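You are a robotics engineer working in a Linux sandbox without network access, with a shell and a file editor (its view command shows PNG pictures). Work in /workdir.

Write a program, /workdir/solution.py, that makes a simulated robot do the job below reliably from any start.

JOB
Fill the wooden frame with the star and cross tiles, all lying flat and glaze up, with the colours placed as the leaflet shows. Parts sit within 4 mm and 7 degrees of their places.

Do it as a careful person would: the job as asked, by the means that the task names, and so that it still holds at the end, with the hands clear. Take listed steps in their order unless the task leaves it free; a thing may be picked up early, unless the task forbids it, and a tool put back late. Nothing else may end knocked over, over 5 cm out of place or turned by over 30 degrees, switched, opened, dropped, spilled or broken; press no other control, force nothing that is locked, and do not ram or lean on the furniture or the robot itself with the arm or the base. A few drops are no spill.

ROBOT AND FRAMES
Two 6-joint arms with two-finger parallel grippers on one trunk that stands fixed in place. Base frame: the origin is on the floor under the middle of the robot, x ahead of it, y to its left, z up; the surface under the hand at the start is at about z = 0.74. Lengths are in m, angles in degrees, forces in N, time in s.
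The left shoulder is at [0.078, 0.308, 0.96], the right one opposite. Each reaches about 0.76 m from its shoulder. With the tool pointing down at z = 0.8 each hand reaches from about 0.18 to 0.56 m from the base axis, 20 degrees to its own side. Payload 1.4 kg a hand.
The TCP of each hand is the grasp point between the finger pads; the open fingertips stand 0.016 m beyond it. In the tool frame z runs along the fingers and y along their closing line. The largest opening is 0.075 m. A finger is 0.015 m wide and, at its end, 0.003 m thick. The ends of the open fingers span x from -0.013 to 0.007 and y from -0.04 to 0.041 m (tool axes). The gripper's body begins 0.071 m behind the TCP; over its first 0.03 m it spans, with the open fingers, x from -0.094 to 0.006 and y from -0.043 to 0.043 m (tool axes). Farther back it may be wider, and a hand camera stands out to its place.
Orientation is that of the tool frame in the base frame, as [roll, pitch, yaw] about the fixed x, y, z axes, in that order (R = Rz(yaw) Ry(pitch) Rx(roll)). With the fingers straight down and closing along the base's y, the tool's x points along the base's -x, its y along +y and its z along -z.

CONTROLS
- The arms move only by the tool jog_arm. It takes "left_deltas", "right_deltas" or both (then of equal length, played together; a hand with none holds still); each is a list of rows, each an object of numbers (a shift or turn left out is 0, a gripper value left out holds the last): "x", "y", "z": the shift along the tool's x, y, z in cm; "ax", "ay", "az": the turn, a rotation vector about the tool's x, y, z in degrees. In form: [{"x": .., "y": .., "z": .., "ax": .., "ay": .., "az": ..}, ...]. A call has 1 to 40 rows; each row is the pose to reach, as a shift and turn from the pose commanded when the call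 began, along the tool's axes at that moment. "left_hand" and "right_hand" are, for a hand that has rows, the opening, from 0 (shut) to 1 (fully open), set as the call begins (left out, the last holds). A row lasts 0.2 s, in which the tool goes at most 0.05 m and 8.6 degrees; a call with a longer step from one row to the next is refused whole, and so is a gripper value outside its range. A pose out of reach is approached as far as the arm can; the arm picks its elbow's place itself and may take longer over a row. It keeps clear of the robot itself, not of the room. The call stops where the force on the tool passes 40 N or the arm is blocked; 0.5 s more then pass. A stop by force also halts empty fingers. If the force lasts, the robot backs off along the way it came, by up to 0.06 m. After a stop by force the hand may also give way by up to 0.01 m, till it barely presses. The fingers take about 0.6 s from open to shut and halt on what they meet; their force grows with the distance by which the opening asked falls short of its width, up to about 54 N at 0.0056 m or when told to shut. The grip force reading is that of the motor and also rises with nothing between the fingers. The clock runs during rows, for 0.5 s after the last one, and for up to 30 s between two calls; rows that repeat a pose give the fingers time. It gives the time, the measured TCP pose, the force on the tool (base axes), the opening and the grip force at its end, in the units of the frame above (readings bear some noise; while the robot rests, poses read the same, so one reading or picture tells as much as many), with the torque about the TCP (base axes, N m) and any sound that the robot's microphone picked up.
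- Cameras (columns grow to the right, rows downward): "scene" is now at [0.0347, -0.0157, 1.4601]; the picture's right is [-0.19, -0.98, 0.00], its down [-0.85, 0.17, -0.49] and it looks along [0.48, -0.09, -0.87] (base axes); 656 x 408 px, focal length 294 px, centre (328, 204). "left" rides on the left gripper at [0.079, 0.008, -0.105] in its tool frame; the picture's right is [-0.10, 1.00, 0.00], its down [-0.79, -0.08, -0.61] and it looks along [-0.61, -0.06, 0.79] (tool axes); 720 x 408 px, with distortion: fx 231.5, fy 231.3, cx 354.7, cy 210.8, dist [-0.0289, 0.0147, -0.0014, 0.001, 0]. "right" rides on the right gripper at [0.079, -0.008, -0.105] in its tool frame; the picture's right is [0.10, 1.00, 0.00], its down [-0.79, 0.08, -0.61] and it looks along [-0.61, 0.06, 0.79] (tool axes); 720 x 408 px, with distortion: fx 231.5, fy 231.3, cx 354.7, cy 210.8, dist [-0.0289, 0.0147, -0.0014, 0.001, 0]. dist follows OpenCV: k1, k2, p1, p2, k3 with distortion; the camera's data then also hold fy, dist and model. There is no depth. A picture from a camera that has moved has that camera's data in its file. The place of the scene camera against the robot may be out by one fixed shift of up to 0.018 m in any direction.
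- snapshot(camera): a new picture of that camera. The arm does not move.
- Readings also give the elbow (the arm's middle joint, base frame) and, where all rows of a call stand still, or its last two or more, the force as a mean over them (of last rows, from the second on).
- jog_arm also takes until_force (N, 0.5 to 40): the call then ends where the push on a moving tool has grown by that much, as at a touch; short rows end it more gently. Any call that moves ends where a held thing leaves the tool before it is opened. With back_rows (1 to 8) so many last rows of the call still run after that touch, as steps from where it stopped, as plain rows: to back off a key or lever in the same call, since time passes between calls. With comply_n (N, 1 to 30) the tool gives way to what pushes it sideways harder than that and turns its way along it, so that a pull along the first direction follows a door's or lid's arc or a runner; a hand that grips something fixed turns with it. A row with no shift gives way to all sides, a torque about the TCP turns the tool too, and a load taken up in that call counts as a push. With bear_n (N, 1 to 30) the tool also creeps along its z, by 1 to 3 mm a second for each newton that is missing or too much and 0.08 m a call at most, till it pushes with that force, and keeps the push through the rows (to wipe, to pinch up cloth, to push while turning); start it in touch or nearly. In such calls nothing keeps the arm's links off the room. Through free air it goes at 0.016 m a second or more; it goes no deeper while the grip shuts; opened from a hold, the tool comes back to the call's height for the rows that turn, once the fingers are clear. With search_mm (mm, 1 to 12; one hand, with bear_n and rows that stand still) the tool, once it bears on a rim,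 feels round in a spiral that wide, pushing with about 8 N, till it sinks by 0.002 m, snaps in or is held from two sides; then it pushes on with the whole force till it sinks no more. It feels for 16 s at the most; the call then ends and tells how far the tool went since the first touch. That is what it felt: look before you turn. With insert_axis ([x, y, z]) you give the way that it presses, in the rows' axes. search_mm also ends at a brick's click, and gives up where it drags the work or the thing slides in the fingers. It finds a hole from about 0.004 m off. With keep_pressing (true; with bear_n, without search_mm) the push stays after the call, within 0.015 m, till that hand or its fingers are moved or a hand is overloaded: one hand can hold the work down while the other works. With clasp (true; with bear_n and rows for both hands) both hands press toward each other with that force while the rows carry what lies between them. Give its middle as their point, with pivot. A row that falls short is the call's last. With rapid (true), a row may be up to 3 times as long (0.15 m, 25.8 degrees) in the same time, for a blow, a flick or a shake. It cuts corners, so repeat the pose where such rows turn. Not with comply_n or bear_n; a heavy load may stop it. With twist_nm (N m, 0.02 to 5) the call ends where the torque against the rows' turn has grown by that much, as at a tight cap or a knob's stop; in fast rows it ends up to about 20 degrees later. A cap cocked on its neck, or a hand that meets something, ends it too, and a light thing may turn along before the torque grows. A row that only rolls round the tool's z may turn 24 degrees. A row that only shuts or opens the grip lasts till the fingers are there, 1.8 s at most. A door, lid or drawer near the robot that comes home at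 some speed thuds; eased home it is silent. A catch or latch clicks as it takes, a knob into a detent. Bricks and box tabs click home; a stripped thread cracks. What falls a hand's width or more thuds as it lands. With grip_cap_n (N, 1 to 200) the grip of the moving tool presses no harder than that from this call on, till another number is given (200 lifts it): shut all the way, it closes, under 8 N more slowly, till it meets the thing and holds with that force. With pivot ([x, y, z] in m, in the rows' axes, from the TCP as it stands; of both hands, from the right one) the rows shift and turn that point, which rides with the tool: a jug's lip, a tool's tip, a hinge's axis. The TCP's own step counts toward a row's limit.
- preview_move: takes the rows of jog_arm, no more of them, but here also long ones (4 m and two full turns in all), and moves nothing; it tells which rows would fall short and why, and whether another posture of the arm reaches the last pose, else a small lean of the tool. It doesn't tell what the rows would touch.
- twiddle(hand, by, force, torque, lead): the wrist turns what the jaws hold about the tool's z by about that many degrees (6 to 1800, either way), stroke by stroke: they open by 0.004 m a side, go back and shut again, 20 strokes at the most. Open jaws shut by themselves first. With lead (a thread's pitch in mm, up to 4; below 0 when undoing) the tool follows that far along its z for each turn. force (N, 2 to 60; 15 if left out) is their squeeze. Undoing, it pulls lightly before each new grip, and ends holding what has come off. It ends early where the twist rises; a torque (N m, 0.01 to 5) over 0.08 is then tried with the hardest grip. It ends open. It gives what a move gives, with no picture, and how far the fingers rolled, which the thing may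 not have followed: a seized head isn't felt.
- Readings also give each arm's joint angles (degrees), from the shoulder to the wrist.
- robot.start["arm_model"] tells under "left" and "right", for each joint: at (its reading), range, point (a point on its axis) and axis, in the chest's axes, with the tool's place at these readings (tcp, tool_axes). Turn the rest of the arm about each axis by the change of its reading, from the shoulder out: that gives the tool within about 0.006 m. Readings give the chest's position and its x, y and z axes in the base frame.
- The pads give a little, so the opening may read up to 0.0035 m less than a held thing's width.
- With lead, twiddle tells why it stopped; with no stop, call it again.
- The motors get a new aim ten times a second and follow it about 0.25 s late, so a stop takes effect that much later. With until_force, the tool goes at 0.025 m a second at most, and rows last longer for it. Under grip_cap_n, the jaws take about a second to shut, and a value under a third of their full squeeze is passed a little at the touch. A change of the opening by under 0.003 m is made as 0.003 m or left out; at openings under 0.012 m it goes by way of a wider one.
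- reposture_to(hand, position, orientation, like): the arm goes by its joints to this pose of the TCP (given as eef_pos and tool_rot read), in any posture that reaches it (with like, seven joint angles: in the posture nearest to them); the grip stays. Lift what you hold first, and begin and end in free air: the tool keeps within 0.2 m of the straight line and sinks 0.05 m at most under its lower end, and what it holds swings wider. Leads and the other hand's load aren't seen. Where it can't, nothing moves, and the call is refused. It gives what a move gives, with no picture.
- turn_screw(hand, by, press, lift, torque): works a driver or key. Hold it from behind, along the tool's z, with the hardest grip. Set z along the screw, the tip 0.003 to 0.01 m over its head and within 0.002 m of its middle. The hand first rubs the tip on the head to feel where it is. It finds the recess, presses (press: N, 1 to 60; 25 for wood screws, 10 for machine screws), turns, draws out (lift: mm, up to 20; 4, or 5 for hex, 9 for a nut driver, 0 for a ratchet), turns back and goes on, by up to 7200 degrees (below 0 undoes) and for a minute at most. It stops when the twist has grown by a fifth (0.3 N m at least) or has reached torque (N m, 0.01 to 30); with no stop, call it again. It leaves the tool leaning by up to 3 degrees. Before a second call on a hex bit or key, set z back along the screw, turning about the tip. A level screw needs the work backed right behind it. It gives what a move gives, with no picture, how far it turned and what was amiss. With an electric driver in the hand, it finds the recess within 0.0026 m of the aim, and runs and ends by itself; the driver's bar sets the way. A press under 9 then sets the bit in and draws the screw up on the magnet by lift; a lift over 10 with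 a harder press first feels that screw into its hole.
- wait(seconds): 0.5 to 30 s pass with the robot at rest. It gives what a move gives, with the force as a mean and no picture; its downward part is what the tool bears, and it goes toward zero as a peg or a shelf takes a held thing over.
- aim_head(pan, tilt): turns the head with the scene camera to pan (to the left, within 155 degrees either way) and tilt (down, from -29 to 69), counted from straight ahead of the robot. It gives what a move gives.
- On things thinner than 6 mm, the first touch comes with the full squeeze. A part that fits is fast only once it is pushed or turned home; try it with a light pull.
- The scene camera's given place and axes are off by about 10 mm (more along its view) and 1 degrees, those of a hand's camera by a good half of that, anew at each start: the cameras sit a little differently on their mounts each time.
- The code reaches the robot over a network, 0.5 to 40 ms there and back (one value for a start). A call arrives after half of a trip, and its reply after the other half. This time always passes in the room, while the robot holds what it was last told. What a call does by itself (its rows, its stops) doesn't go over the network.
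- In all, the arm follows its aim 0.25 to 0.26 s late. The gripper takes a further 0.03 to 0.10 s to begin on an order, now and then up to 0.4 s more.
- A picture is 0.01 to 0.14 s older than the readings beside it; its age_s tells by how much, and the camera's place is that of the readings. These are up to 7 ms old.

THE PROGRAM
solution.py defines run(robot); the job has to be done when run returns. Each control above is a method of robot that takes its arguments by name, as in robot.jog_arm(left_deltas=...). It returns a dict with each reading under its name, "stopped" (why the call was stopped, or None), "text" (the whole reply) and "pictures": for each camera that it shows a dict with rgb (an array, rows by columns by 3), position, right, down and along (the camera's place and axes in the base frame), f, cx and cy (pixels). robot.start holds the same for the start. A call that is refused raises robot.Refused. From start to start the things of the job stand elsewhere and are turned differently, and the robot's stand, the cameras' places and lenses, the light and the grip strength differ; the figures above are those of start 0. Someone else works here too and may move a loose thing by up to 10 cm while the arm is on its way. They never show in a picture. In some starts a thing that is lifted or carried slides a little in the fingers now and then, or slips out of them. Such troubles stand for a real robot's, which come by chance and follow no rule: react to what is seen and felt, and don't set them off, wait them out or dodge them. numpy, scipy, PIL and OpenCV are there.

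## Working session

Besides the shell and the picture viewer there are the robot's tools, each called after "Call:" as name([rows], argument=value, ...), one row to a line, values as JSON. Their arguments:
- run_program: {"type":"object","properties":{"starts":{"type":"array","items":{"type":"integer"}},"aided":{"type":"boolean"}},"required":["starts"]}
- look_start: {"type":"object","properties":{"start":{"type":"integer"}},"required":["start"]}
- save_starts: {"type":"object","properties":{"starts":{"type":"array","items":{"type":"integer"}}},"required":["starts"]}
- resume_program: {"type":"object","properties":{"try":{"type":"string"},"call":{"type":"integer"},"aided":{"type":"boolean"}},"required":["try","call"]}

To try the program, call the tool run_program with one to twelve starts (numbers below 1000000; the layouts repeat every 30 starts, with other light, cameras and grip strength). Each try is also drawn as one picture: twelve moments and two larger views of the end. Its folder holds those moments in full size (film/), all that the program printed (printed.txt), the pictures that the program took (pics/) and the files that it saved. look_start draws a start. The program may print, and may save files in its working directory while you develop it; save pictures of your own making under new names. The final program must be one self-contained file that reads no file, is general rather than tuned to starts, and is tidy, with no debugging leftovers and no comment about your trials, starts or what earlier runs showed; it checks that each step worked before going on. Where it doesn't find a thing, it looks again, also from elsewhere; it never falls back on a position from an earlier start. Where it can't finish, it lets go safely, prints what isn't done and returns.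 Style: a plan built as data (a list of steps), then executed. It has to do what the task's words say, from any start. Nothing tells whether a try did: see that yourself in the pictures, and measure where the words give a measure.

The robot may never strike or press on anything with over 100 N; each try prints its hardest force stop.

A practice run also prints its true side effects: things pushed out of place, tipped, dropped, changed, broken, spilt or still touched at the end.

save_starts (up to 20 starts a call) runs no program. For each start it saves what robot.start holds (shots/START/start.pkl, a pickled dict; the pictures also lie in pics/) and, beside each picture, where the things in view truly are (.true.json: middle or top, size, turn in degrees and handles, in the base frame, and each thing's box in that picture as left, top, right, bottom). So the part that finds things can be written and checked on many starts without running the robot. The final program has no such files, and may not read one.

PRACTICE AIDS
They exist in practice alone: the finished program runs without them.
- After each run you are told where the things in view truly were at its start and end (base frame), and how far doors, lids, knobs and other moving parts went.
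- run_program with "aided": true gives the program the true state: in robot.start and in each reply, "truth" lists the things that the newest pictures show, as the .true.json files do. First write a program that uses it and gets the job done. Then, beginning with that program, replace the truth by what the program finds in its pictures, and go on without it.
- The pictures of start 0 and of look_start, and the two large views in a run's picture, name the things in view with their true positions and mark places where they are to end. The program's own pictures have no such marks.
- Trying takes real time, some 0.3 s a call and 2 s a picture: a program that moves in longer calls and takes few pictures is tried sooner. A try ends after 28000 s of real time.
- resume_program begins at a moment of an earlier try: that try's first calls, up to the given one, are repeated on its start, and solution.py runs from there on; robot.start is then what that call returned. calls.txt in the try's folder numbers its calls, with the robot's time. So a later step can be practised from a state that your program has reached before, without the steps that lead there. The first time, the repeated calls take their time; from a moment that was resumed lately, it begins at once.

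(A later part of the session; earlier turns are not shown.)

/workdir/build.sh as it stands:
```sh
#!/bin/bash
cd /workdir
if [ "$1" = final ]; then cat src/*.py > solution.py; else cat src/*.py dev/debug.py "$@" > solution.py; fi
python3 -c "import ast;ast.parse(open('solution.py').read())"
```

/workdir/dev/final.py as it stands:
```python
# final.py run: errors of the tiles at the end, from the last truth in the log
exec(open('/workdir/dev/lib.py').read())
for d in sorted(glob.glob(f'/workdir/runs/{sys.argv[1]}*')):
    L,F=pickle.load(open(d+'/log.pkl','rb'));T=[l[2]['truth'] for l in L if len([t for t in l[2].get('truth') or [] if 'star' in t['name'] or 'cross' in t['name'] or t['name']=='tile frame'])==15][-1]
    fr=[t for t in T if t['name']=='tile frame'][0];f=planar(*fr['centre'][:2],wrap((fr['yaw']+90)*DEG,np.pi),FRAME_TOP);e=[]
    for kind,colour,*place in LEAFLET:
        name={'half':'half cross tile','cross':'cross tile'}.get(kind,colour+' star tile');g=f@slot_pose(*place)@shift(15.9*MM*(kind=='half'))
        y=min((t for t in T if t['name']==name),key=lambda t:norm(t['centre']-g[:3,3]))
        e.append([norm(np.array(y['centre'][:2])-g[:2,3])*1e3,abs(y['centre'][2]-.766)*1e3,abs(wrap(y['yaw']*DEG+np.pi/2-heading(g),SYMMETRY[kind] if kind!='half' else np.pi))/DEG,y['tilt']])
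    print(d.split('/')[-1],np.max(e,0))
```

```bash
cd /workdir && ./build.sh && tail -3 solution.py | cut -c1-150
```

```text
    except Exception: say(_tb.format_exc());raise
    finally:
        say('END real time %.0f'%(_time.time()-t),'clock',_last.get('clock'),'calls',_N[0]);_pickle.dump((_LOG,_FITS),open('log.pkl','wb'));_pickle.du
```

Call:
run_program(starts=[100,101,102,103,104,105,106,107,108,109,110,111], aided=true)

```text
start 100: the program ran to its end; ended at 854 s after 562 calls; force stops 0; side effects: none; picture: runs/037_start100/film.png
truly, at the start (base frame, m): tile frame middle [0.493, 0.004, 0.757], turned -82.0 degrees; blue star tile middle [0.382, 0.218, 0.754], turned -91.0 degrees; yellow star tile middle [0.469, 0.305, 0.754], turned -65.0 degrees; cross tile middle [0.564, 0.257, 0.754], turned -71.0 degrees; yellow star tile middle [0.384, 0.306, 0.754], turned -52.0 degrees; white star tile middle [0.467, 0.216, 0.754], turned -39.0 degrees; white star tile middle [0.47, 0.393, 0.754], turned -78.0 degrees; blue star tile middle [0.385, 0.394, 0.754], turned -26.0 degrees; half cross tile middle [0.377, -0.238, 0.754], turned -83.0 degrees; cross tile middle [0.542, -0.277, 0.754], turned -98.0 degrees; half cross tile middle [0.382, -0.418, 0.754], turned -96.0 degrees; half cross tile middle [0.379, -0.324, 0.754], turned -18.0 degrees; half cross tile middle [0.433, -0.413, 0.754], turned 87.0 degrees; half cross tile middle [0.441, -0.329, 0.754], turned 102.0 degrees; half cross tile middle [0.443, -0.244, 0.754], turned 177.0 degrees; right tile tray middle [0.502, -0.325, 0.747], turned -88.0 degrees
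truly, at the end (base frame, m): tile frame middle [0.364, 0.003, 0.757], turned -98.0 degrees; blue star tile middle [0.388, -0.065, 0.766], turned -98.0 degrees; yellow star tile middle [0.324, -0.056, 0.766], turned -142.0 degrees; cross tile middle [0.36, -0.029, 0.766], turned -98.0 degrees; yellow star tile middle [0.406, 0.063, 0.766], turned -98.0 degrees; white star tile middle [0.397, -0.002, 0.766], turned -52.0 degrees; white star tile middle [0.333, 0.007, 0.766], turned -143.0 degrees; blue star tile middle [0.342, 0.072, 0.766], turned -53.0 degrees; half cross tile middle [0.354, -0.076, 0.766], turned -8.0 degrees; cross tile middle [0.369, 0.033, 0.766], turned -98.0 degrees; half cross tile middle [0.408, -0.035, 0.766], turned 83.0 degrees; half cross tile middle [0.416, 0.028, 0.766], turned 82.0 degrees; half cross tile middle [0.312, -0.022, 0.766], turned -98.0 degrees; half cross tile middle [0.321, 0.04, 0.766], turned -96.0 degrees; half cross tile middle [0.376, 0.082, 0.766], turned 172.0 degrees; yellow t-shirt middle [0.351, -0.609, 0.773], its own corners (two of the hem, then the upper outer ends) [[0.287, -0.604, 0.741], [0.325, -0.614, 0.741], [0.376, -0.702, 0.741], [0.301, -0.53, 0.741]], the middle of its top edge [0.448, -0.625, 0.741], 22% lying open

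start 101: the program ran to its end; ended at 875 s after 561 calls; force stops 0; side effects: none; picture: runs/037_start101/film.png
truly, at the start (base frame, m): tile frame middle [0.501, -0.089, 0.757], turned -119.0 degrees; blue star tile middle [0.396, 0.151, 0.754], turned -88.0 degrees; yellow star tile middle [0.478, 0.242, 0.754], turned -62.0 degrees; cross tile middle [0.575, 0.2, 0.754], turned -68.0 degrees; yellow star tile middle [0.393, 0.239, 0.754], turned -49.0 degrees; white star tile middle [0.481, 0.154, 0.754], turned -36.0 degrees; white star tile middle [0.474, 0.331, 0.754], turned -75.0 degrees; blue star tile middle [0.389, 0.327, 0.754], turned -23.0 degrees; half cross tile middle [0.382, -0.308, 0.754], turned -87.0 degrees; cross tile middle [0.544, -0.358, 0.754], turned -102.0 degrees; half cross tile middle [0.374, -0.488, 0.754], turned -100.0 degrees; half cross tile middle [0.378, -0.394, 0.754], turned -22.0 degrees; half cross tile middle [0.425, -0.487, 0.754], turned 83.0 degrees; half cross tile middle [0.439, -0.403, 0.754], turned 98.0 degrees; half cross tile middle [0.447, -0.319, 0.754], turned 173.0 degrees; right tile tray middle [0.5, -0.403, 0.747], turned -92.0 degrees
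truly, at the end (base frame, m): tile frame middle [0.358, -0.051, 0.757], turned -99.0 degrees; blue star tile middle [0.38, -0.119, 0.766], turned -99.0 degrees; yellow star tile middle [0.316, -0.109, 0.766], turned -144.0 degrees; cross tile middle [0.353, -0.082, 0.766], turned -100.0 degrees; yellow star tile middle [0.399, 0.009, 0.766], turned -54.0 degrees; white star tile middle [0.327, -0.046, 0.766], turned -54.0 degrees; white star tile middle [0.389, -0.055, 0.766], turned -101.0 degrees; blue star tile middle [0.336, 0.018, 0.766], turned -53.0 degrees; half cross tile middle [0.401, -0.09, 0.766], turned 80.0 degrees; cross tile middle [0.363, -0.019, 0.766], turned -99.0 degrees; half cross tile middle [0.344, -0.13, 0.766], turned -9.0 degrees; half cross tile middle [0.411, -0.026, 0.766], turned 82.0 degrees; half cross tile middle [0.306, -0.075, 0.766], turned -100.0 degrees; half cross tile middle [0.316, -0.011, 0.766], turned -99.0 degrees; half cross tile middle [0.37, 0.029, 0.766], turned 171.0 degrees; right tile tray middle [0.5, -0.403, 0.747], turned -92.0 degrees
Setback in lay('half', 'teal', 2, -1, 180): the tile does not go down in its slot

start 102: the program ran to its end; ended at 774 s after 509 calls; force stops 0; side effects: none; picture: runs/037_start102/film.png
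truly, at the start (base frame, m): tile frame middle [0.511, -0.07, 0.757], turned -87.0 degrees; blue star tile middle [0.38, 0.202, 0.754], turned -97.0 degrees; yellow star tile middle [0.475, 0.279, 0.754], turned -71.0 degrees; cross tile middle [0.565, 0.22, 0.754], turned -77.0 degrees; yellow star tile middle [0.391, 0.29, 0.754], turned -58.0 degrees; white star tile middle [0.464, 0.191, 0.754], turned -45.0 degrees; white star tile middle [0.487, 0.367, 0.754], turned -84.0 degrees; blue star tile middle [0.403, 0.378, 0.754], turned -32.0 degrees; half cross tile middle [0.408, -0.268, 0.754], turned -85.0 degrees; cross tile middle [0.572, -0.312, 0.754], turned -100.0 degrees; half cross tile middle [0.408, -0.449, 0.754], turned -98.0 degrees; half cross tile middle [0.407, -0.354, 0.754], turned -20.0 degrees; half cross tile middle [0.459, -0.445, 0.754], turned 85.0 degrees; half cross tile middle [0.469, -0.361, 0.754], turned 100.0 degrees; half cross tile middle [0.474, -0.276, 0.754], turned 175.0 degrees; right tile tray middle [0.53, -0.358, 0.747], turned -90.0 degrees
truly, at the end (base frame, m): tile frame middle [0.375, -0.026, 0.757], turned -98.0 degrees; blue star tile middle [0.352, 0.042, 0.766], turned -97.0 degrees; yellow star tile middle [0.335, -0.086, 0.766], turned -142.0 degrees; cross tile middle [0.379, 0.004, 0.766], turned -98.0 degrees; yellow star tile middle [0.416, 0.033, 0.766], turned -98.0 degrees; white star tile middle [0.406, -0.031, 0.766], turned -52.0 degrees; white star tile middle [0.343, -0.023, 0.766], turned -142.0 degrees; blue star tile middle [0.397, -0.094, 0.766], turned -97.0 degrees; half cross tile middle [0.322, -0.053, 0.771], turned -97.0 degrees; cross tile middle [0.37, -0.058, 0.766], turned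 -98.0 degrees; half cross tile middle [0.418, -0.064, 0.766], turned 82.0 degrees; half cross tile middle [0.427, -0.001, 0.766], turned 82.0 degrees; half cross tile middle [0.364, -0.106, 0.766], turned -8.0 degrees; half cross tile middle [0.332, 0.011, 0.766], turned -99.0 degrees; half cross tile middle [0.387, 0.053, 0.766], turned 172.0 degrees; yellow t-shirt middle [0.351, -0.659, 0.773], its own corners (two of the hem, then the upper outer ends) [[0.287, -0.654, 0.741], [0.325, -0.664, 0.741], [0.376, -0.752, 0.741], [0.301, -0.58, 0.741]], the middle of its top edge [0.448, -0.675, 0.741], 22% lying open

start 103: the program ran to its end; ended at 814 s after 529 calls; force stops 0; side effects: none; picture: runs/037_start103/film.png
truly, at the start (base frame, m): tile frame middle [0.515, 0.045, 0.757], turned -108.0 degrees; blue star tile middle [0.37, 0.322, 0.754], turned -96.0 degrees; yellow star tile middle [0.464, 0.4, 0.754], turned -70.0 degrees; cross tile middle [0.555, 0.343, 0.754], turned -76.0 degrees; yellow star tile middle [0.38, 0.409, 0.754], turned -57.0 degrees; white star tile middle [0.455, 0.312, 0.754], turned -44.0 degrees; white star tile middle [0.474, 0.488, 0.754], turned -83.0 degrees; blue star tile middle [0.39, 0.497, 0.754], turned -31.0 degrees; half cross tile middle [0.391, -0.173, 0.754], turned -83.0 degrees; cross tile middle [0.556, -0.211, 0.754], turned -98.0 degrees; half cross tile middle [0.396, -0.353, 0.754], turned -96.0 degrees; half cross tile middle [0.393, -0.258, 0.754], turned -18.0 degrees; half cross tile middle [0.448, -0.348, 0.754], turned 87.0 degrees; half cross tile middle [0.455, -0.263, 0.754], turned 102.0 degrees; half cross tile middle [0.457, -0.178, 0.754], turned 177.0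 degrees; yellow t-shirt middle [0.351, -0.559, 0.773], its own corners (two of the hem, then the upper outer ends) [[0.287, -0.554, 0.741], [0.325, -0.564, 0.741], [0.376, -0.652, 0.741], [0.301, -0.48, 0.741]], the middle of its top edge [0.448, -0.575, 0.741], 22% lying open
truly, at the end (base frame, m): tile frame middle [0.356, 0.02, 0.757], turned -95.0 degrees; blue star tile middle [0.381, -0.047, 0.766], turned -140.0 degrees; yellow star tile middle [0.319, -0.042, 0.766], turned -140.0 degrees; cross tile middle [0.359, 0.053, 0.766], turned 175.0 degrees; yellow star tile middle [0.394, 0.081, 0.766], turned -97.0 degrees; white star tile middle [0.386, 0.017, 0.766], turned -96.0 degrees; white star tile middle [0.325, 0.023, 0.766], turned -141.0 degrees; blue star tile middle [0.33, 0.087, 0.766], turned -95.0 degrees; half cross tile middle [0.349, -0.06, 0.766], turned -5.0 degrees; cross tile middle [0.353, -0.012, 0.766], turned -95.0 degrees; half cross tile middle [0.401, -0.017, 0.766], turned 84.0 degrees; half cross tile middle [0.407, 0.047, 0.766], turned 85.0 degrees; half cross tile middle [0.305, -0.007, 0.766], turned -95.0 degrees; half cross tile middle [0.31, 0.056, 0.766], turned -95.0 degrees; half cross tile middle [0.363, 0.1, 0.766], turned 175.0 degrees; yellow t-shirt middle [0.351, -0.559, 0.773], its own corners (two of the hem, then the upper outer ends) [[0.287, -0.554, 0.741], [0.325, -0.564, 0.741], [0.376, -0.652, 0.741], [0.301, -0.48, 0.741]], the middle of its top edge [0.448, -0.575, 0.741], 22% lying open
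Setback in pull_frame(): the frame is not in the hand
Setback in lay('cross', 'teal', 0, 1, 0): things have changed about the tile

start 104: the program ran to its end; ended at 915 s after 602 calls; force stops 0; side effects: none; picture: runs/037_start104/film.png
truly, at the start (base frame, m): tile frame middle [0.521, -0.051, 0.757], turned -120.0 degrees; blue star tile middle [0.435, 0.227, 0.754], turned -96.0 degrees; yellow star tile middle [0.528, 0.307, 0.754], turned -70.0 degrees; cross tile middle [0.619, 0.251, 0.754], turned -76.0 degrees; yellow star tile middle [0.443, 0.315, 0.754], turned -57.0 degrees; white star tile middle [0.519, 0.219, 0.754], turned -44.0 degrees; white star tile middle [0.536, 0.395, 0.754], turned -83.0 degrees; blue star tile middle [0.452, 0.403, 0.754], turned -31.0 degrees; half cross tile middle [0.438, -0.288, 0.754], turned -83.0 degrees; cross tile middle [0.603, -0.325, 0.754], turned -98.0 degrees; half cross tile middle [0.444, -0.468, 0.754], turned -96.0 degrees; half cross tile middle [0.44, -0.374, 0.754], turned -18.0 degrees; half cross tile middle [0.495, -0.463, 0.754], turned 87.0 degrees; half cross tile middle [0.503, -0.378, 0.754], turned 102.0 degrees; half cross tile middle [0.504, -0.293, 0.754], turned 177.0 degrees; yellow t-shirt middle [0.401, -0.659, 0.773], its own corners (two of the hem, then the upper outer ends) [[0.337, -0.654, 0.741], [0.375, -0.664, 0.741], [0.426, -0.752, 0.741], [0.351, -0.58, 0.741]], the middle of its top edge [0.498, -0.675, 0.741], 22% lying open
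truly, at the end (base frame, m): tile frame middle [0.363, -0.004, 0.757], turned -100.0 degrees; blue star tile middle [0.383, -0.072, 0.766], turned -101.0 degrees; yellow star tile middle [0.321, -0.061, 0.766], turned -145.0 degrees; cross tile middle [0.358, -0.035, 0.766], turned -100.0 degrees; yellow star tile middle [0.407, 0.053, 0.766], turned -100.0 degrees; white star tile middle [0.395, -0.01, 0.766], turned -56.0 degrees; white star tile middle [0.332, 0.001, 0.766], turned -100.0 degrees; blue star tile middle [0.343, 0.065, 0.766], turned -56.0 degrees; half cross tile middle [0.311, -0.027, 0.766], turned -100.0 degrees; cross tile middle [0.37, 0.028, 0.766], turned -10.0 degrees; half cross tile middle [0.405, -0.043, 0.766], turned 80.0 degrees; half cross tile middle [0.417, 0.018, 0.766], turned 79.0 degrees; half cross tile middle [0.349, -0.082, 0.766], turned -10.0 degrees; half cross tile middle [0.322, 0.036, 0.766], turned -100.0 degrees; half cross tile middle [0.378, 0.075, 0.766], turned 168.0 degrees; yellow t-shirt middle [0.401, -0.659, 0.773], its own corners (two of the hem, then the upper outer ends) [[0.337, -0.654, 0.741], [0.375, -0.664, 0.741], [0.426, -0.752, 0.741], [0.351, -0.58, 0.741]], the middle of its top edge [0.498, -0.675, 0.741], 22% lying open

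start 105: the program ran to its end; ended at 820 s after 550 calls; force stops 0; side effects: none; picture: runs/037_start105/film.png
truly, at the start (base frame, m): tile frame middle [0.478, 0.059, 0.757], turned -104.0 degrees; blue star tile middle [0.405, 0.269, 0.754], turned -81.0 degrees; yellow star tile middle [0.476, 0.369, 0.754], turned -55.0 degrees; cross tile middle [0.578, 0.337, 0.754], turned -61.0 degrees; yellow star tile middle [0.392, 0.356, 0.754], turned -42.0 degrees; white star tile middle [0.489, 0.281, 0.754], turned -29.0 degrees; white star tile middle [0.463, 0.456, 0.754], turned -68.0 degrees; blue star tile middle [0.379, 0.443, 0.754], turned -16.0 degrees; half cross tile middle [0.371, -0.184, 0.754], turned -77.0 degrees; cross tile middle [0.54, -0.205, 0.754], turned -92.0 degrees; half cross tile middle [0.396, -0.363, 0.754], turned -90.0 degrees; half cross tile middle [0.383, -0.269, 0.754], turned -12.0 degrees; half cross tile middle [0.446, -0.352, 0.754], turned 93.0 degrees; half cross tile middle [0.445, -0.267, 0.754], turned 108.0 degrees; half cross tile middle [0.438, -0.183, 0.754], turned -177.0 degrees; right tile tray middle [0.505, -0.256, 0.747], turned -82.0 degrees
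truly, at the end (base frame, m): tile frame middle [0.355, 0.071, 0.757], turned -108.0 degrees; blue star tile middle [0.366, 0.001, 0.766], turned -109.0 degrees; yellow star tile middle [0.305, 0.02, 0.766], turned -107.0 degrees; cross tile middle [0.345, 0.041, 0.766], turned -107.0 degrees; yellow star tile middle [0.404, 0.123, 0.766], turned -108.0 degrees; white star tile middle [0.386, 0.062, 0.766], turned -63.0 degrees; white star tile middle [0.324, 0.081, 0.766], turned -107.0 degrees; blue star tile middle [0.344, 0.143, 0.766], turned -63.0 degrees; half cross tile middle [0.331, -0.005, 0.766], turned -18.0 degrees; cross tile middle [0.365, 0.102, 0.766], turned -106.0 degrees; half cross tile middle [0.391, 0.026, 0.766], turned 71.0 degrees; half cross tile middle [0.411, 0.087, 0.766], turned 72.0 degrees; half cross tile middle [0.379, 0.148, 0.766], turned 162.0 degrees; half cross tile middle [0.3, 0.055, 0.766], turned -107.0 degrees; half cross tile middle [0.32, 0.117, 0.766], turned -107.0 degrees; yellow t-shirt middle [0.352, -0.559, 0.773], its own corners (two of the hem, then the upper outer ends) [[0.287, -0.554, 0.741], [0.325, -0.563, 0.741], [0.376, -0.652, 0.741], [0.302, -0.48, 0.741]], the middle of its top edge [0.448, -0.575, 0.741], 22% lying open

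start 106: the program ran to its end; ended at 757 s after 503 calls; force stops 0; side effects: none; picture: runs/037_start106/film.png
truly, at the start (base frame, m): tile frame middle [0.493, 0.021, 0.757], turned -76.0 degrees; blue star tile middle [0.406, 0.234, 0.754], turned -78.0 degrees; yellow star tile middle [0.47, 0.338, 0.754], turned -52.0 degrees; cross tile middle [0.574, 0.313, 0.754], turned -58.0 degrees; yellow star tile middle [0.387, 0.32, 0.754], turned -39.0 degrees; white star tile middle [0.489, 0.252, 0.754], turned -26.0 degrees; white star tile middle [0.451, 0.425, 0.754], turned -65.0 degrees; blue star tile middle [0.368, 0.407, 0.754], turned -13.0 degrees; half cross tile middle [0.394, -0.22, 0.754], turned -84.0 degrees; cross tile middle [0.558, -0.261, 0.754], turned -99.0 degrees; half cross tile middle [0.396, -0.4, 0.754], turned -97.0 degrees; half cross tile middle [0.395, -0.306, 0.754], turned -19.0 degrees; half cross tile middle [0.448, -0.396, 0.754], turned 86.0 degrees; half cross tile middle [0.457, -0.311, 0.754], turned 101.0 degrees; half cross tile middle [0.46, -0.227, 0.754], turned 176.0 degrees; left tile tray middle [0.517, 0.349, 0.747], turned -78.0 degrees
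truly, at the end (base frame, m): tile frame middle [0.373, 0.011, 0.757], turned -97.0 degrees; blue star tile middle [0.397, -0.057, 0.766], turned -97.0 degrees; yellow star tile middle [0.334, -0.05, 0.766], turned -142.0 degrees; cross tile middle [0.369, -0.022, 0.766], turned -97.0 degrees; yellow star tile middle [0.413, 0.07, 0.766], turned -51.0 degrees; white star tile middle [0.342, 0.013, 0.766], turned -52.0 degrees; white star tile middle [0.405, 0.007, 0.766], turned -97.0 degrees; blue star tile middle [0.349, 0.079, 0.766], turned -52.0 degrees; half cross tile middle [0.363, -0.069, 0.766], turned -7.0 degrees; cross tile middle [0.377, 0.042, 0.766], turned -97.0 degrees; half cross tile middle [0.417, -0.027, 0.766], turned 83.0 degrees; half cross tile middle [0.426, 0.037, 0.766], turned 83.0 degrees; half cross tile middle [0.32, -0.016, 0.766], turned -97.0 degrees; half cross tile middle [0.33, 0.047, 0.766], turned -97.0 degrees; half cross tile middle [0.383, 0.091, 0.766], turned 173.0 degrees; yellow t-shirt middle [0.351, -0.609, 0.773], its own corners (two of the hem, then the upper outer ends) [[0.287, -0.604, 0.741], [0.325, -0.614, 0.741], [0.376, -0.702, 0.741], [0.301, -0.53, 0.741]], the middle of its top edge [0.448, -0.625, 0.741], 22% lying open

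start 107: the program ran to its end; ended at 1041 s after 663 calls; force stops 0; side effects: none; picture: runs/037_start107/film.png
truly, at the start (base frame, m): tile frame middle [0.5, -0.137, 0.757], turned -55.0 degrees; blue star tile middle [0.394, 0.112, 0.754], turned -96.0 degrees; yellow star tile middle [0.488, 0.191, 0.754], turned -70.0 degrees; cross tile middle [0.578, 0.135, 0.754], turned -76.0 degrees; yellow star tile middle [0.403, 0.2, 0.754], turned -57.0 degrees; white star tile middle [0.479, 0.104, 0.754], turned -44.0 degrees; white star tile middle [0.497, 0.279, 0.754], turned -83.0 degrees; blue star tile middle [0.413, 0.288, 0.754], turned -31.0 degrees; half cross tile middle [0.375, -0.377, 0.754], turned -84.0 degrees; cross tile middle [0.539, -0.418, 0.754], turned -99.0 degrees; half cross tile middle [0.377, -0.557, 0.754], turned -97.0 degrees; half cross tile middle [0.376, -0.463, 0.754], turned -19.0 degrees; half cross tile middle [0.429, -0.553, 0.754], turned 86.0 degrees; half cross tile middle [0.438, -0.469, 0.754], turned 101.0 degrees; half cross tile middle [0.441, -0.384, 0.754], turned 176.0 degrees; left tile tray middle [0.536, 0.186, 0.747], turned -96.0 degrees
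truly, at the end (base frame, m): tile frame middle [0.348, -0.096, 0.757], turned -98.0 degrees; blue star tile middle [0.371, -0.165, 0.766], turned -143.0 degrees; yellow star tile middle [0.307, -0.155, 0.766], turned 171.0 degrees; cross tile middle [0.344, -0.128, 0.766], turned 171.0 degrees; yellow star tile middle [0.39, -0.037, 0.766], turned -53.0 degrees; white star tile middle [0.316, -0.091, 0.766], turned -99.0 degrees; white star tile middle [0.381, -0.102, 0.766], turned -98.0 degrees; blue star tile middle [0.325, -0.028, 0.766], turned -53.0 degrees; half cross tile middle [0.336, -0.176, 0.766], turned -9.0 degrees; cross tile middle [0.353, -0.065, 0.766], turned -8.0 degrees; half cross tile middle [0.392, -0.136, 0.766], turned 82.0 degrees; half cross tile middle [0.401, -0.072, 0.766], turned 83.0 degrees; half cross tile middle [0.297, -0.12, 0.766], turned -98.0 degrees; half cross tile middle [0.305, -0.057, 0.766], turned -99.0 degrees; half cross tile middle [0.359, -0.016, 0.766], turned 172.0 degrees; right tile tray middle [0.498, -0.465, 0.747], turned -89.0 degrees
Setback in lay('cross', 'teal', 0, -1, 0): things have changed about the tile
Setback in lay('star', 'yellow', -1, -2, 0): things have changed about the tile
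Setback in lay('star', 'yellow', -1, -2, 0): things have changed about the tile
Setback in lay('star', 'yellow', -1, -2, 0): things have changed about the tile
Setback in lay('star', 'yellow', -1, -2, 0): the frame is not where it was
Setback in lay('star', 'yellow', -1, -2, 0): things have changed about the tile

start 108: the program ran to its end; ended at 775 s after 500 calls; force stops 0; side effects: none; picture: runs/037_start108/film.png
truly, at the start (base frame, m): tile frame middle [0.498, -0.078, 0.757], turned -65.0 degrees; blue star tile middle [0.387, 0.145, 0.754], turned -88.0 degrees; yellow star tile middle [0.47, 0.236, 0.754], turned -62.0 degrees; cross tile middle [0.567, 0.192, 0.754], turned -68.0 degrees; yellow star tile middle [0.385, 0.233, 0.754], turned -49.0 degrees; white star tile middle [0.472, 0.147, 0.754], turned -36.0 degrees; white star tile middle [0.467, 0.324, 0.754], turned -75.0 degrees; blue star tile middle [0.382, 0.322, 0.754], turned -23.0 degrees; half cross tile middle [0.379, -0.317, 0.754], turned -83.0 degrees; cross tile middle [0.545, -0.354, 0.754], turned -98.0 degrees; half cross tile middle [0.386, -0.497, 0.754], turned -96.0 degrees; half cross tile middle [0.382, -0.403, 0.754], turned -18.0 degrees; half cross tile middle [0.437, -0.492, 0.754], turned 87.0 degrees; half cross tile middle [0.444, -0.407, 0.754], turned 102.0 degrees; half cross tile middle [0.445, -0.323, 0.754], turned 177.0 degrees; left tile tray middle [0.518, 0.237, 0.747], turned -88.0 degrees
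truly, at the end (base frame, m): tile frame middle [0.368, -0.05, 0.757], turned -99.0 degrees; blue star tile middle [0.389, -0.118, 0.766], turned -99.0 degrees; yellow star tile middle [0.326, -0.109, 0.766], turned -144.0 degrees; cross tile middle [0.363, -0.082, 0.766], turned -99.0 degrees; yellow star tile middle [0.409, 0.009, 0.766], turned -53.0 degrees; white star tile middle [0.337, -0.046, 0.766], turned -54.0 degrees; white star tile middle [0.4, -0.056, 0.766], turned -100.0 degrees; blue star tile middle [0.346, 0.018, 0.766], turned -53.0 degrees; half cross tile middle [0.355, -0.129, 0.766], turned -8.0 degrees; cross tile middle [0.373, -0.018, 0.766], turned -8.0 degrees; half cross tile middle [0.411, -0.09, 0.766], turned 81.0 degrees; half cross tile middle [0.42, -0.027, 0.766], turned 81.0 degrees; half cross tile middle [0.315, -0.075, 0.766], turned -99.0 degrees; half cross tile middle [0.325, -0.013, 0.766], turned -99.0 degrees; half cross tile middle [0.379, 0.029, 0.766], turned 172.0 degrees; yellow t-shirt middle [0.351, -0.709, 0.773], its own corners (two of the hem, then the upper outer ends) [[0.287, -0.704, 0.741], [0.325, -0.714, 0.741], [0.376, -0.802, 0.741], [0.301, -0.63, 0.741]], the middle of its top edge [0.448, -0.725, 0.741], 22% lying open

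start 109: the program ran to its end; ended at 869 s after 580 calls; force stops 0; side effects: none; picture: runs/037_start109/film.png
truly, at the start (base frame, m): tile frame middle [0.544, -0.068, 0.757], turned -83.0 degrees; blue star tile middle [0.432, 0.175, 0.754], turned -86.0 degrees; yellow star tile middle [0.511, 0.268, 0.754], turned -60.0 degrees; cross tile middle [0.61, 0.227, 0.754], turned -66.0 degrees; yellow star tile middle [0.426, 0.263, 0.754], turned -47.0 degrees; white star tile middle [0.517, 0.18, 0.754], turned -34.0 degrees; white star tile middle [0.506, 0.356, 0.754], turned -73.0 degrees; blue star tile middle [0.421, 0.351, 0.754], turned -21.0 degrees; half cross tile middle [0.435, -0.272, 0.754], turned -84.0 degrees; cross tile middle [0.6, -0.311, 0.754], turned -99.0 degrees; half cross tile middle [0.439, -0.452, 0.754], turned -97.0 degrees; half cross tile middle [0.436, -0.358, 0.754], turned -19.0 degrees; half cross tile middle [0.49, -0.447, 0.754], turned 86.0 degrees; half cross tile middle [0.498, -0.363, 0.754], turned 101.0 degrees; half cross tile middle [0.501, -0.278, 0.754], turned 176.0 degrees; right tile tray middle [0.559, -0.359, 0.747], turned -89.0 degrees
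truly, at the end (base frame, m): tile frame middle [0.352, -0.02, 0.757], turned -100.0 degrees; blue star tile middle [0.332, 0.048, 0.766], turned -99.0 degrees; yellow star tile middle [0.309, -0.079, 0.766], turned -145.0 degrees; cross tile middle [0.346, -0.052, 0.766], turned -99.0 degrees; yellow star tile middle [0.395, 0.038, 0.766], turned -55.0 degrees; white star tile middle [0.319, -0.016, 0.766], turned -54.0 degrees; white star tile middle [0.383, -0.026, 0.766], turned -100.0 degrees; blue star tile middle [0.372, -0.088, 0.766], turned -55.0 degrees; half cross tile middle [0.338, -0.099, 0.766], turned -10.0 degrees; cross tile middle [0.357, 0.011, 0.766], turned -9.0 degrees; half cross tile middle [0.394, -0.06, 0.766], turned 80.0 degrees; half cross tile middle [0.405, 0.002, 0.766], turned 80.0 degrees; half cross tile middle [0.299, -0.045, 0.766], turned -98.0 degrees; half cross tile middle [0.309, 0.019, 0.766], turned -100.0 degrees; half cross tile middle [0.365, 0.059, 0.766], turned 171.0 degrees; yellow t-shirt middle [0.401, -0.659, 0.773], its own corners (two of the hem, then the upper outer ends) [[0.337, -0.654, 0.741], [0.375, -0.664, 0.741], [0.426, -0.752, 0.741], [0.351, -0.58, 0.741]], the middle of its top edge [0.498, -0.675, 0.741], 22% lying open
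Setback in pull_frame(): the frame is not in the hand

start 110: the program ran to its end; ended at 804 s after 514 calls; force stops 0; side effects: none; picture: runs/037_start110/film.png
truly, at the start (base frame, m): tile frame middle [0.499, -0.136, 0.757], turned -80.0 degrees; blue star tile middle [0.363, 0.113, 0.754], turned -97.0 degrees; yellow star tile middle [0.459, 0.19, 0.754], turned -71.0 degrees; cross tile middle [0.548, 0.131, 0.754], turned -77.0 degrees; yellow star tile middle [0.374, 0.2, 0.754], turned -58.0 degrees; white star tile middle [0.447, 0.102, 0.754], turned -45.0 degrees; white star tile middle [0.47, 0.277, 0.754], turned -84.0 degrees; blue star tile middle [0.386, 0.288, 0.754], turned -32.0 degrees; half cross tile middle [0.406, -0.388, 0.754], turned -85.0 degrees; cross tile middle [0.57, -0.432, 0.754], turned -100.0 degrees; half cross tile middle [0.405, -0.568, 0.754], turned -98.0 degrees; half cross tile middle [0.405, -0.473, 0.754], turned -20.0 degrees; half cross tile middle [0.457, -0.565, 0.754], turned 85.0 degrees; half cross tile middle [0.467, -0.48, 0.754], turned 100.0 degrees; half cross tile middle [0.472, -0.396, 0.754], turned 175.0 degrees; left tile tray middle [0.506, 0.184, 0.747], turned -97.0 degrees
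truly, at the end (base frame, m): tile frame middle [0.356, -0.091, 0.757], turned -99.0 degrees; blue star tile middle [0.378, -0.16, 0.766], turned -145.0 degrees; yellow star tile middle [0.397, -0.032, 0.766], turned -100.0 degrees; cross tile middle [0.361, -0.059, 0.766], turned -99.0 degrees; yellow star tile middle [0.315, -0.15, 0.766], turned -99.0 degrees; white star tile middle [0.388, -0.097, 0.766], turned -54.0 degrees; white star tile middle [0.324, -0.087, 0.766], turned -144.0 degrees; blue star tile middle [0.335, -0.023, 0.766], turned -55.0 degrees; half cross tile middle [0.399, -0.131, 0.766], turned 81.0 degrees; cross tile middle [0.352, -0.124, 0.766], turned -99.0 degrees; half cross tile middle [0.344, -0.17, 0.766], turned -10.0 degrees; half cross tile middle [0.409, -0.069, 0.766], turned 81.0 degrees; half cross tile middle [0.303, -0.116, 0.766], turned -99.0 degrees; half cross tile middle [0.314, -0.051, 0.766], turned -100.0 degrees; half cross tile middle [0.369, -0.012, 0.766], turned 171.0 degrees; right tile tray middle [0.528, -0.478, 0.747], turned -90.0 degrees
Setback in lay('star', 'yellow', 1, 2, 0): the tile is not where it was

start 111: the program ran to its end; ended at 891 s after 569 calls; force stops 1, the hardest at 40 N; side effects: none; picture: runs/037_start111/film.png
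truly, at the start (base frame, m): tile frame middle [0.456, 0.024, 0.757], turned -105.0 degrees; blue star tile middle [0.386, 0.266, 0.754], turned -92.0 degrees; yellow star tile middle [0.475, 0.351, 0.754], turned -66.0 degrees; cross tile middle [0.569, 0.301, 0.754], turned -72.0 degrees; yellow star tile middle [0.39, 0.354, 0.754], turned -53.0 degrees; white star tile middle [0.471, 0.263, 0.754], turned -40.0 degrees; white star tile middle [0.478, 0.439, 0.754], turned -79.0 degrees; blue star tile middle [0.393, 0.442, 0.754], turned -27.0 degrees; half cross tile middle [0.396, -0.203, 0.754], turned -87.0 degrees; cross tile middle [0.559, -0.251, 0.754], turned -102.0 degrees; half cross tile middle [0.391, -0.383, 0.754], turned -100.0 degrees; half cross tile middle [0.393, -0.289, 0.754], turned -22.0 degrees; half cross tile middle [0.442, -0.381, 0.754], turned 83.0 degrees; half cross tile middle [0.455, -0.298, 0.754], turned 98.0 degrees; half cross tile middle [0.462, -0.213, 0.754], turned 173.0 degrees; yellow t-shirt middle [0.351, -0.609, 0.773], its own corners (two of the hem, then the upper outer ends) [[0.287, -0.604, 0.741], [0.325, -0.614, 0.741], [0.376, -0.702, 0.741], [0.301, -0.53, 0.741]], the middle of its top edge [0.448, -0.625, 0.741], 22% lying open
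truly, at the end (base frame, m): tile frame middle [0.366, 0.018, 0.757], turned -94.0 degrees; blue star tile middle [0.338, 0.083, 0.766], turned -139.0 degrees; yellow star tile middle [0.331, -0.045, 0.766], turned -94.0 degrees; cross tile middle [0.365, -0.014, 0.766], turned -93.0 degrees; yellow star tile middle [0.403, 0.08, 0.766], turned -94.0 degrees; white star tile middle [0.399, 0.015, 0.766], turned -49.0 degrees; white star tile middle [0.336, 0.019, 0.766], turned -138.0 degrees; blue star tile middle [0.395, -0.048, 0.766], turned -95.0 degrees; half cross tile middle [0.361, -0.062, 0.766], turned -4.0 degrees; cross tile middle [0.369, 0.05, 0.766], turned -3.0 degrees; half cross tile middle [0.413, -0.018, 0.766], turned 85.0 degrees; half cross tile middle [0.417, 0.046, 0.766], turned 87.0 degrees; half cross tile middle [0.317, -0.011, 0.766], turned -93.0 degrees; half cross tile middle [0.32, 0.052, 0.766], turned -93.0 degrees; half cross tile middle [0.37, 0.098, 0.766], turned 176.0 degrees; yellow t-shirt middle [0.351, -0.609, 0.773], its own corners (two of the hem, then the upper outer ends) [[0.287, -0.604, 0.741], [0.325, -0.614, 0.741], [0.376, -0.702, 0.741], [0.301, -0.53, 0.741]], the middle of its top edge [0.448, -0.625, 0.741], 22% lying open
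```

```bash
cd /workdir && for s in 100 101 102 103 104 105 106 107 108 109 110 111; do python3 dev/final.py 037_start$s 2>&1 | tail -1 | cut -c1-200; done; cat dev/n.sh; grep -n "GRAB\|CHECK\|WRONG" runs/037_start102/notes.txt | tail -12 | cut -c1-220
```

```text
037_start100 [1.87 0.   2.   0.  ]
037_start101 [1.78 0.   2.   0.  ]
037_start102 [ 2.06  5.    1.   19.  ]
037_start103 [1.99 0.   2.   0.  ]
037_start104 [1.5 0.  2.  0. ]
037_start105 [1.62 0.   2.   0.  ]
037_start106 [2.1 0.  1.  0. ]
037_start107 [1.95 0.   1.   0.  ]
037_start108 [2.28 0.   1.   0.  ]
037_start109 [2.1 0.  2.  0. ]
037_start110 [2.17 0.   1.   0.  ]
037_start111 [2.37 0.   1.   0.  ]
#!/bin/bash
# n.sh run [from to]: compact notes
f=$(ls -d /workdir/runs/$1*|head -1)/notes.txt
if [ -z "$2" ]; then grep -v '^[0-9]*  ' $f; else awk -v a=$2 -v b=$3 '$1>=a&&$1<=b' $f | sed 's/ dq \[[^]]*\]//; s/  */ /g; s/\[ /[/g' | cut -c1-${4:-170}; fi
177:200 GRAB left star white (458 194 763.6 -1.7) tilt 5 w 55 op 75 cost 0.1
205:225 GRAB left star blue (402 396 765.2 11.9) tilt 15 w 55 op 75 cost 0.2
235:254 GRAB right half teal (470 -457 760.0 174.6) tilt 0 w 31 op 51 cost 1.4
261:279 GRAB left cross teal (552 229 763.9 11.9) tilt 15 w 45 op 65 cost 0.3
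300:314 GRAB right cross teal (549 -314 758.0 78.9) tilt 15 w 45 op 65 cost 0.4
333:345 GRAB left star blue (366 207 763.9 37.3) tilt 0 w 55 op 75 cost 0.2
381:384 GRAB left star white (470 383 763.6 5.7) tilt 5 w 55 op 75 cost 0.1
407:407 GRAB left star yellow (459 291 759.5 19.0) tilt 5 w 55 op 75 cost 0.1
443:440 GRAB right half teal (470 -374 757.9 -170.6) tilt 0 w 31 op 51 cost 0.6
476:473 GRAB right half teal (383 -274 764.1 6.4) tilt 0 w 31 op 51 cost 0.8
508:500  check half (-64 -32 0.0 0.0) True 0.19 [-1.6  0.3  1.1]  T[-0.4 -2.0  4.5 19.0] WRONG
524:508  check half (-64 -32 0.0 0.0) True 0.08 0.10 [-2.0 -1.6  1.4]  T[-0.4 -2.0  4.5 19.0] WRONG
```

View /workdir/runs/037_start102/film.png

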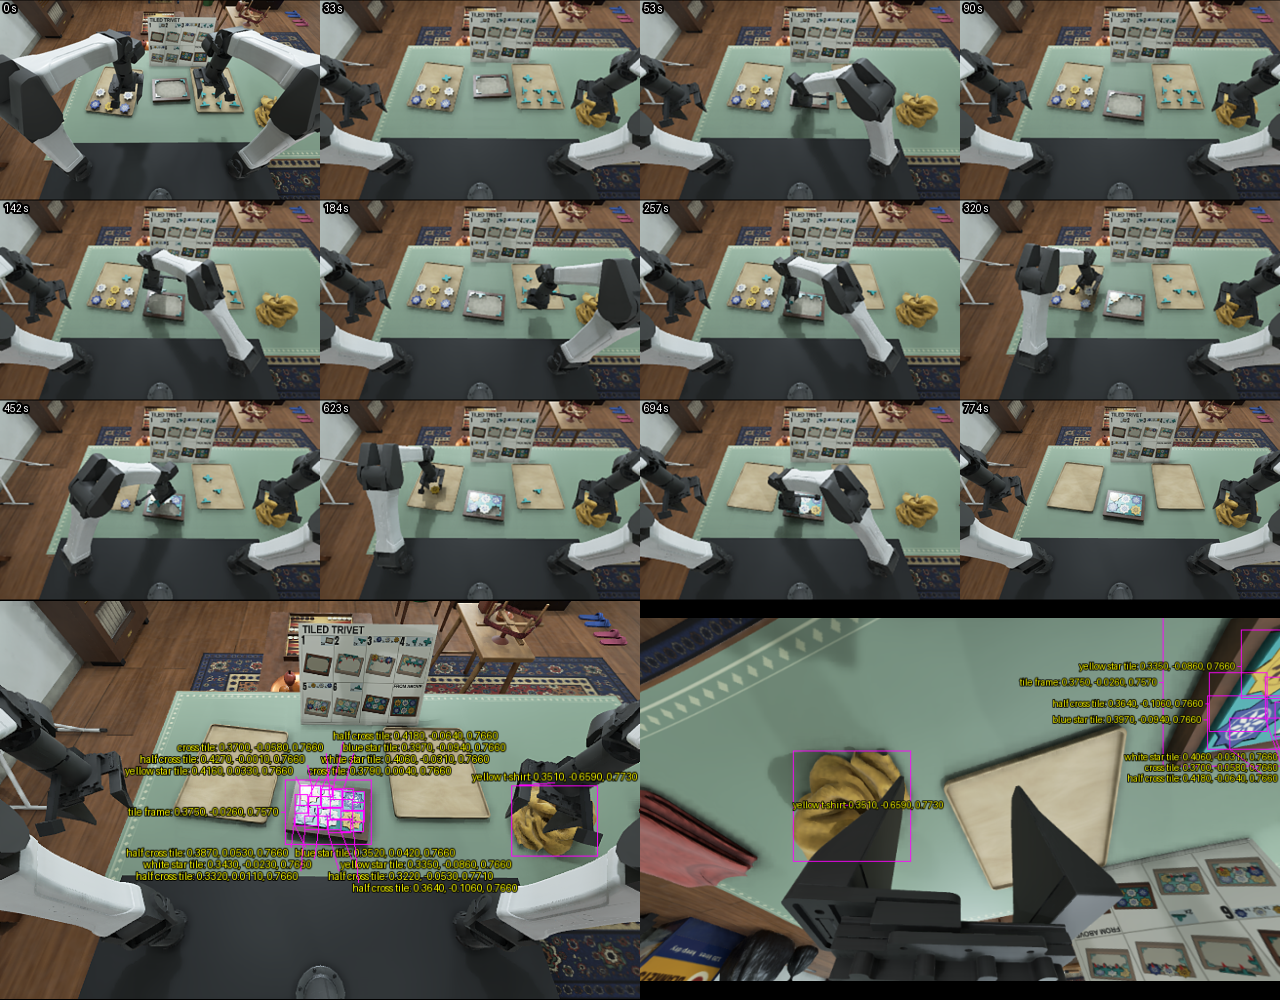

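```bash
cd /workdir && dev/n.sh 037_start102 473 510 200 | head -60; cat dev/ov.py | head -30; ls runs/037_start102/pics | tail -8
```

```text
473 spot 1 ht(383 -274 764.1 6.4)
473 GRAB right half teal (383 -274 764.1 6.4) tilt 0 w 31 op 51 cost 0.8
474 move r 8 want [1.5 4.5 3.7 -8.7 0.1 1.2] err [-0.2 0.2 -0.4 0.4 -0.0 -0.3] rtz [0.5 -1.3 0.1] bias [0.1 -0.1 0.2 -0.2 0.0 0.1]
475 tile (383 -274 763.8 5.9) sc 0.79 seen 1.00 OFF [0.6 -1.8 13.5 0.1 0.3 0.6]
476 move r 3 want [0.0 2.2 0.0 -1.6 -0.5 0.6] err [-0.0 0.3 -0.1 -0.1 -0.0 0.3] rtz [0.1 -0.2 -1.1] bias [0.1 -0.3 0.2 -0.2 0.0 -0.0]
477 tile (383 -273 763.4 5.7) sc 0.79 seen 1.00 OFF [-0.2 -1.1 0.4 0.4 0.9 -0.1]
479 held [-0.3 1.0 -0.4 -0.3 -0.9 0.5] sc 0.76 seen 0.77 op 30.0 
480 INSERT (-64 -32 0.0 0.0) aside [0.2 -1.5] q [48 37 101 40 89 -31]
482 held [-0.5 0.9 -0.4 -0.2 -1.2 0.6] sc 0.75 seen 0.75 op 30.0 
482 frame (354 -27 775.0 -7.2) b(-19 -10) sc 0.75 seen 0.75 OFF [-7.7 -6.9 34.3 -1.0 0.3 0.0] miss 10.6 T[-7.5 -9.1 35.5 1.0]
483 move r 8 want [-0.6 2.0 -1.1 -2.0 -0.3 -0.5] err [0.2 0.3 0.5 0.1 0.1 0.0] rtz [-4.3 0.8 -2.9] bias [-0.0 -0.3 -0.1 -0.1 -0.1 -0.0]
484 held [-0.5 0.9 -0.4 -0.2 -1.4 0.7] sc 0.70 seen 0.75 op 30.0 
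484 frame (354 -27 775.0 -7.3) b(-19 -9) sc 0.72 seen 0.71 OFF [-5.1 -3.3 21.8 -1.0 0.2 0.6] miss 6.6 T[-5.1 -4.7 23.5 1.0]
485 move r 3 want [-0.7 0.0 0.0 -1.2 -0.4 -0.1] err [0.1 -0.0 -0.0 -0.2 -0.1 -0.1] rtz [1.3 0.8 -0.0] bias [-0.1 -0.3 -0.1 -0.0 -0.0 0.1]
486 held [-0.5 1.0 -0.4 -0.1 -1.0 0.5] sc 0.70 seen 0.75 op 30.0 
486 frame (354 -27 775.0 -7.3) b(-19 -9) sc 0.73 seen 0.71 OFF [0.1 1.3 20.6 0.6 0.2 0.1] miss 1.5 T[0.3 0.1 22.5 0.0]
487 move r 3 want [0.0 0.0 0.0 0.3 0.4 0.1] err [-0.1 -0.0 0.1 -0.2 -0.2 -0.0] rtz [0.5 0.1 -0.3] bias [-0.1 -0.3 -0.1 0.1 0.1 0.1]
488 held [-0.5 0.9 -0.4 0.0 -1.0 0.5] sc 0.68 seen 0.75 op 30.0 
488 frame (354 -27 775.0 -7.3) b(-19 -9) sc 0.73 seen 0.71 OFF [0.5 1.0 20.6 0.8 0.3 -0.0] miss 1.3 T[1.4 -0.7 22.5 0.0]
489 move r 3 want [0.0 0.0 0.0 0.3 0.2 -0.0] err [0.0 0.0 -0.1 -0.0 0.1 -0.0] rtz [0.3 -0.1 0.0] bias [-0.1 -0.3 -0.1 0.1 0.0 0.1]
490 held [-0.5 1.0 -0.4 0.1 -1.0 0.4] sc 0.71 seen 0.75 op 30.0 
490 frame (354 -27 775.0 -7.3) b(-18 -10) sc 0.72 seen 0.70 OFF [1.0 -0.5 20.9 0.5 0.1 -0.2] miss 1.1 T[1.6 -1.7 22.5 0.0]
491 move r 3 want [0.0 2.0 0.0 -1.2 -0.2 -0.2] err [-0.0 -0.3 0.1 -0.2 -0.2 0.0] rtz [1.2 0.5 1.3] bias [-0.1 -0.3 -0.1 0.1 0.0 0.1]
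492 held [-0.5 1.0 -0.4 -0.2 -1.0 0.5] sc 0.67 seen 0.75 op 30.0 
492 frame (354 -27 775.0 -7.2) b(-18 -10) sc 0.71 seen 0.64 OFF [0.7 -0.5 10.5 -0.3 0.5 -0.0] miss 0.8 T[0.6 -1.9 12.5 0.0]
492 SEAT lowest 8.3 snug [0.0 0.0]
493 move r 3 want [0.0 0.3 0.0 -0.4 0.0 0.0] err [-0.0 -0.2 -0.1 0.4 0.1 0.0] rtz [-0.7 -0.4 1.8] bias [-0.1 -0.3 -0.1 0.1 0.0 0.1]
494 held [-0.5 0.7 -0.4 -0.3 -1.2 0.4] sc 0.70 seen 0.75 op 30.0 
494 frame (354 -27 775.0 -7.2) b(-18 -10) sc 0.71 seen 0.64 OFF [0.6 -0.7 10.1 -0.5 0.2 -0.1] miss 1.0 T[0.6 -1.9 11.5 0.0]
495 move r 3 want [0.0 0.2 0.0 -0.5 -0.0 -0.1] err [-0.1 -0.1 -0.1 0.6 -0.2 -0.1] rtz [-1.5 -0.3 1.0] bias [-0.1 -0.3 -0.1 0.1 0.0 0.1]
496 held [-0.4 0.8 -0.3 -0.3 -1.2 0.2] sc 0.71 seen 0.77 op 30.0 
496 frame (354 -27 775.0 -7.2) b(-19 -9) sc 0.71 seen 0.64 OFF [0.8 -0.7 9.7 -0.5 0.3 -0.3] miss 1.2 T[0.6 -1.9 11.5 0.0]
500 frame (354 -27 775.0 -7.1) b(-18 -9) sc 0.73 seen 0.83 
500 check half (-64 -32 0.0 0.0) True 0.19 [-1.6 0.3 1.1] T[-0.4 -2.0 4.5 19.0] WRONG
504 frame (354 -27 775.0 -7.1) b(-14 2) sc 0.73 seen 0.91 
508 frame (354 -27 775.0 -6.9) b(-19 -9) sc 0.71 seen 0.94 
508 check half (64 32 0.0 180.0) True 0.23 [0.7 -1.9 0.2] T[0.3 0.1 -0.5 0.0] 
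508 check half (64 -32 0.0 180.0) True 0.26 [-0.7 2.0 -0.3] T[0.4 -0.5 -0.5 0.0] 
508 check half (0 96 0.0 -90.0) True 0.26n 0.26 [-0.8 0.2 0.1] T[0.5 0.9 -0.5 0.0] 
508 check star (32 64 0.0 0.0) True 0.32 [0.7 0.5 -0.1] T[0.3 -0.1 -0.5 0.0] 
508 check star (32 0 0.0 0.0) True 0.47 [0.0 -0.5 0.6] T[-0.7 -0.6 -0.5 0.0] 
508 check star (32 -64 0.0 -45.0) True 0.09n? 0.19 [0.3 0.2 1.0] T[-0.5 -0.7 -0.5 0.0] 
508 check half (0 -96 0.0 90.0) True 0.17 [0.7 -1.9 0.3] T[-0.4 -0.2 -0.5 0.0] 
508 check cross (0 32 0.0 0.0) True 0.30 [-1.4 -0.2 -0.5] T[-0.2 -1.8 -0.5 0.0] 
508 check cross (0 -32 0.0 90.0) True 0.19 [-1.8 -1.8 -0.6] T[-0.3 0.5 -0.5 0.0] 
508 check star (-32 64 0.0 45.0) True 0.15 [0.9 0.1 0.5] T[-0.1 0.1 -0.5 0.0] 
508 check star (-32 0 0.0 -45.0) True 0.42 [0.9 -0.7 0.9] T[1.0 -1.1 -0.5 0.0] 
508 check star (-32 -64 0.0 -45.0) True 0.39 [2.0 0.2 0.3] T[1.1 0.0 -0.5 0.0] 
508 check half (-64 32 0.0 0.0) True 0.07 0.09 [1.2 1.9 -0.2] T[0.6 -1.4 -0.5 0.0] 
508 check half (-64 -32 0.0 0.0) True 0.08 0.10 [-2.0 -1.6 1.4] T[-0.4 -2.0 4.5 19.0] WRONG
# ov.py run cols scale box|auto|all|tile n...
exec(open('/workdir/dev/lib.py').read())
L,F,P=runlog(sys.argv[1]);ims=[];mode=sys.argv[4]
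COL={'frame':(0,0,255),'tile':(255,0,255),'held':(255,0,255),'laid':(0,255,255),'bad':(255,255,0)}
for n in map(int,sys.argv[5:]):
    n=min(k for k in P if k>=n);v=load(P[n]);v.image=255*(v.image/255)**.8
    items=[(f['edges'].astype(float),f['pose'],COL[f['kind']]) for f in F if f['n']==n and f['kind'] not in os.environ.get('HIDE','')]
    if mode=='tile' and items:
        f=[f for f in F if f['n']==n];f=([x for x in f if x['kind']!='frame'] or f)[0];c=v.project(apply(f['pose'],f['edges'][:,:3].astype(float))).mean(0);box=np.maximum(np.r_[c-[95,80],c+[95,70]],0)
    else: box=None if mode=='all' or (not items and mode in('auto','tile')) else 'auto' if mode=='auto' else tuple(map(int,mode.split(',')))
    ims.append(label(overlay(v,items,float(sys.argv[3]),box,'scene' not in P[n]),str(n)))
sheet(ims,'/workdir/dev/a.png',int(sys.argv[2]))
545_right.json
545_right.png
549_right.json
549_right.png
553_left.json
553_left.png
557_right.json
557_right.png
```

```bash
cd /workdir && rm -f dev/a.png && HIDE="frame held" python3 dev/ov.py 037_start102 3 3 tile 496 500 504 508 && cp dev/a.png dev/b.png && rm dev/a.png && HIDE="frame held laid" python3 dev/ov.py 037_start102 2 2 200,20,520,260 496 500 504 508
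```

```text
(no output)
```

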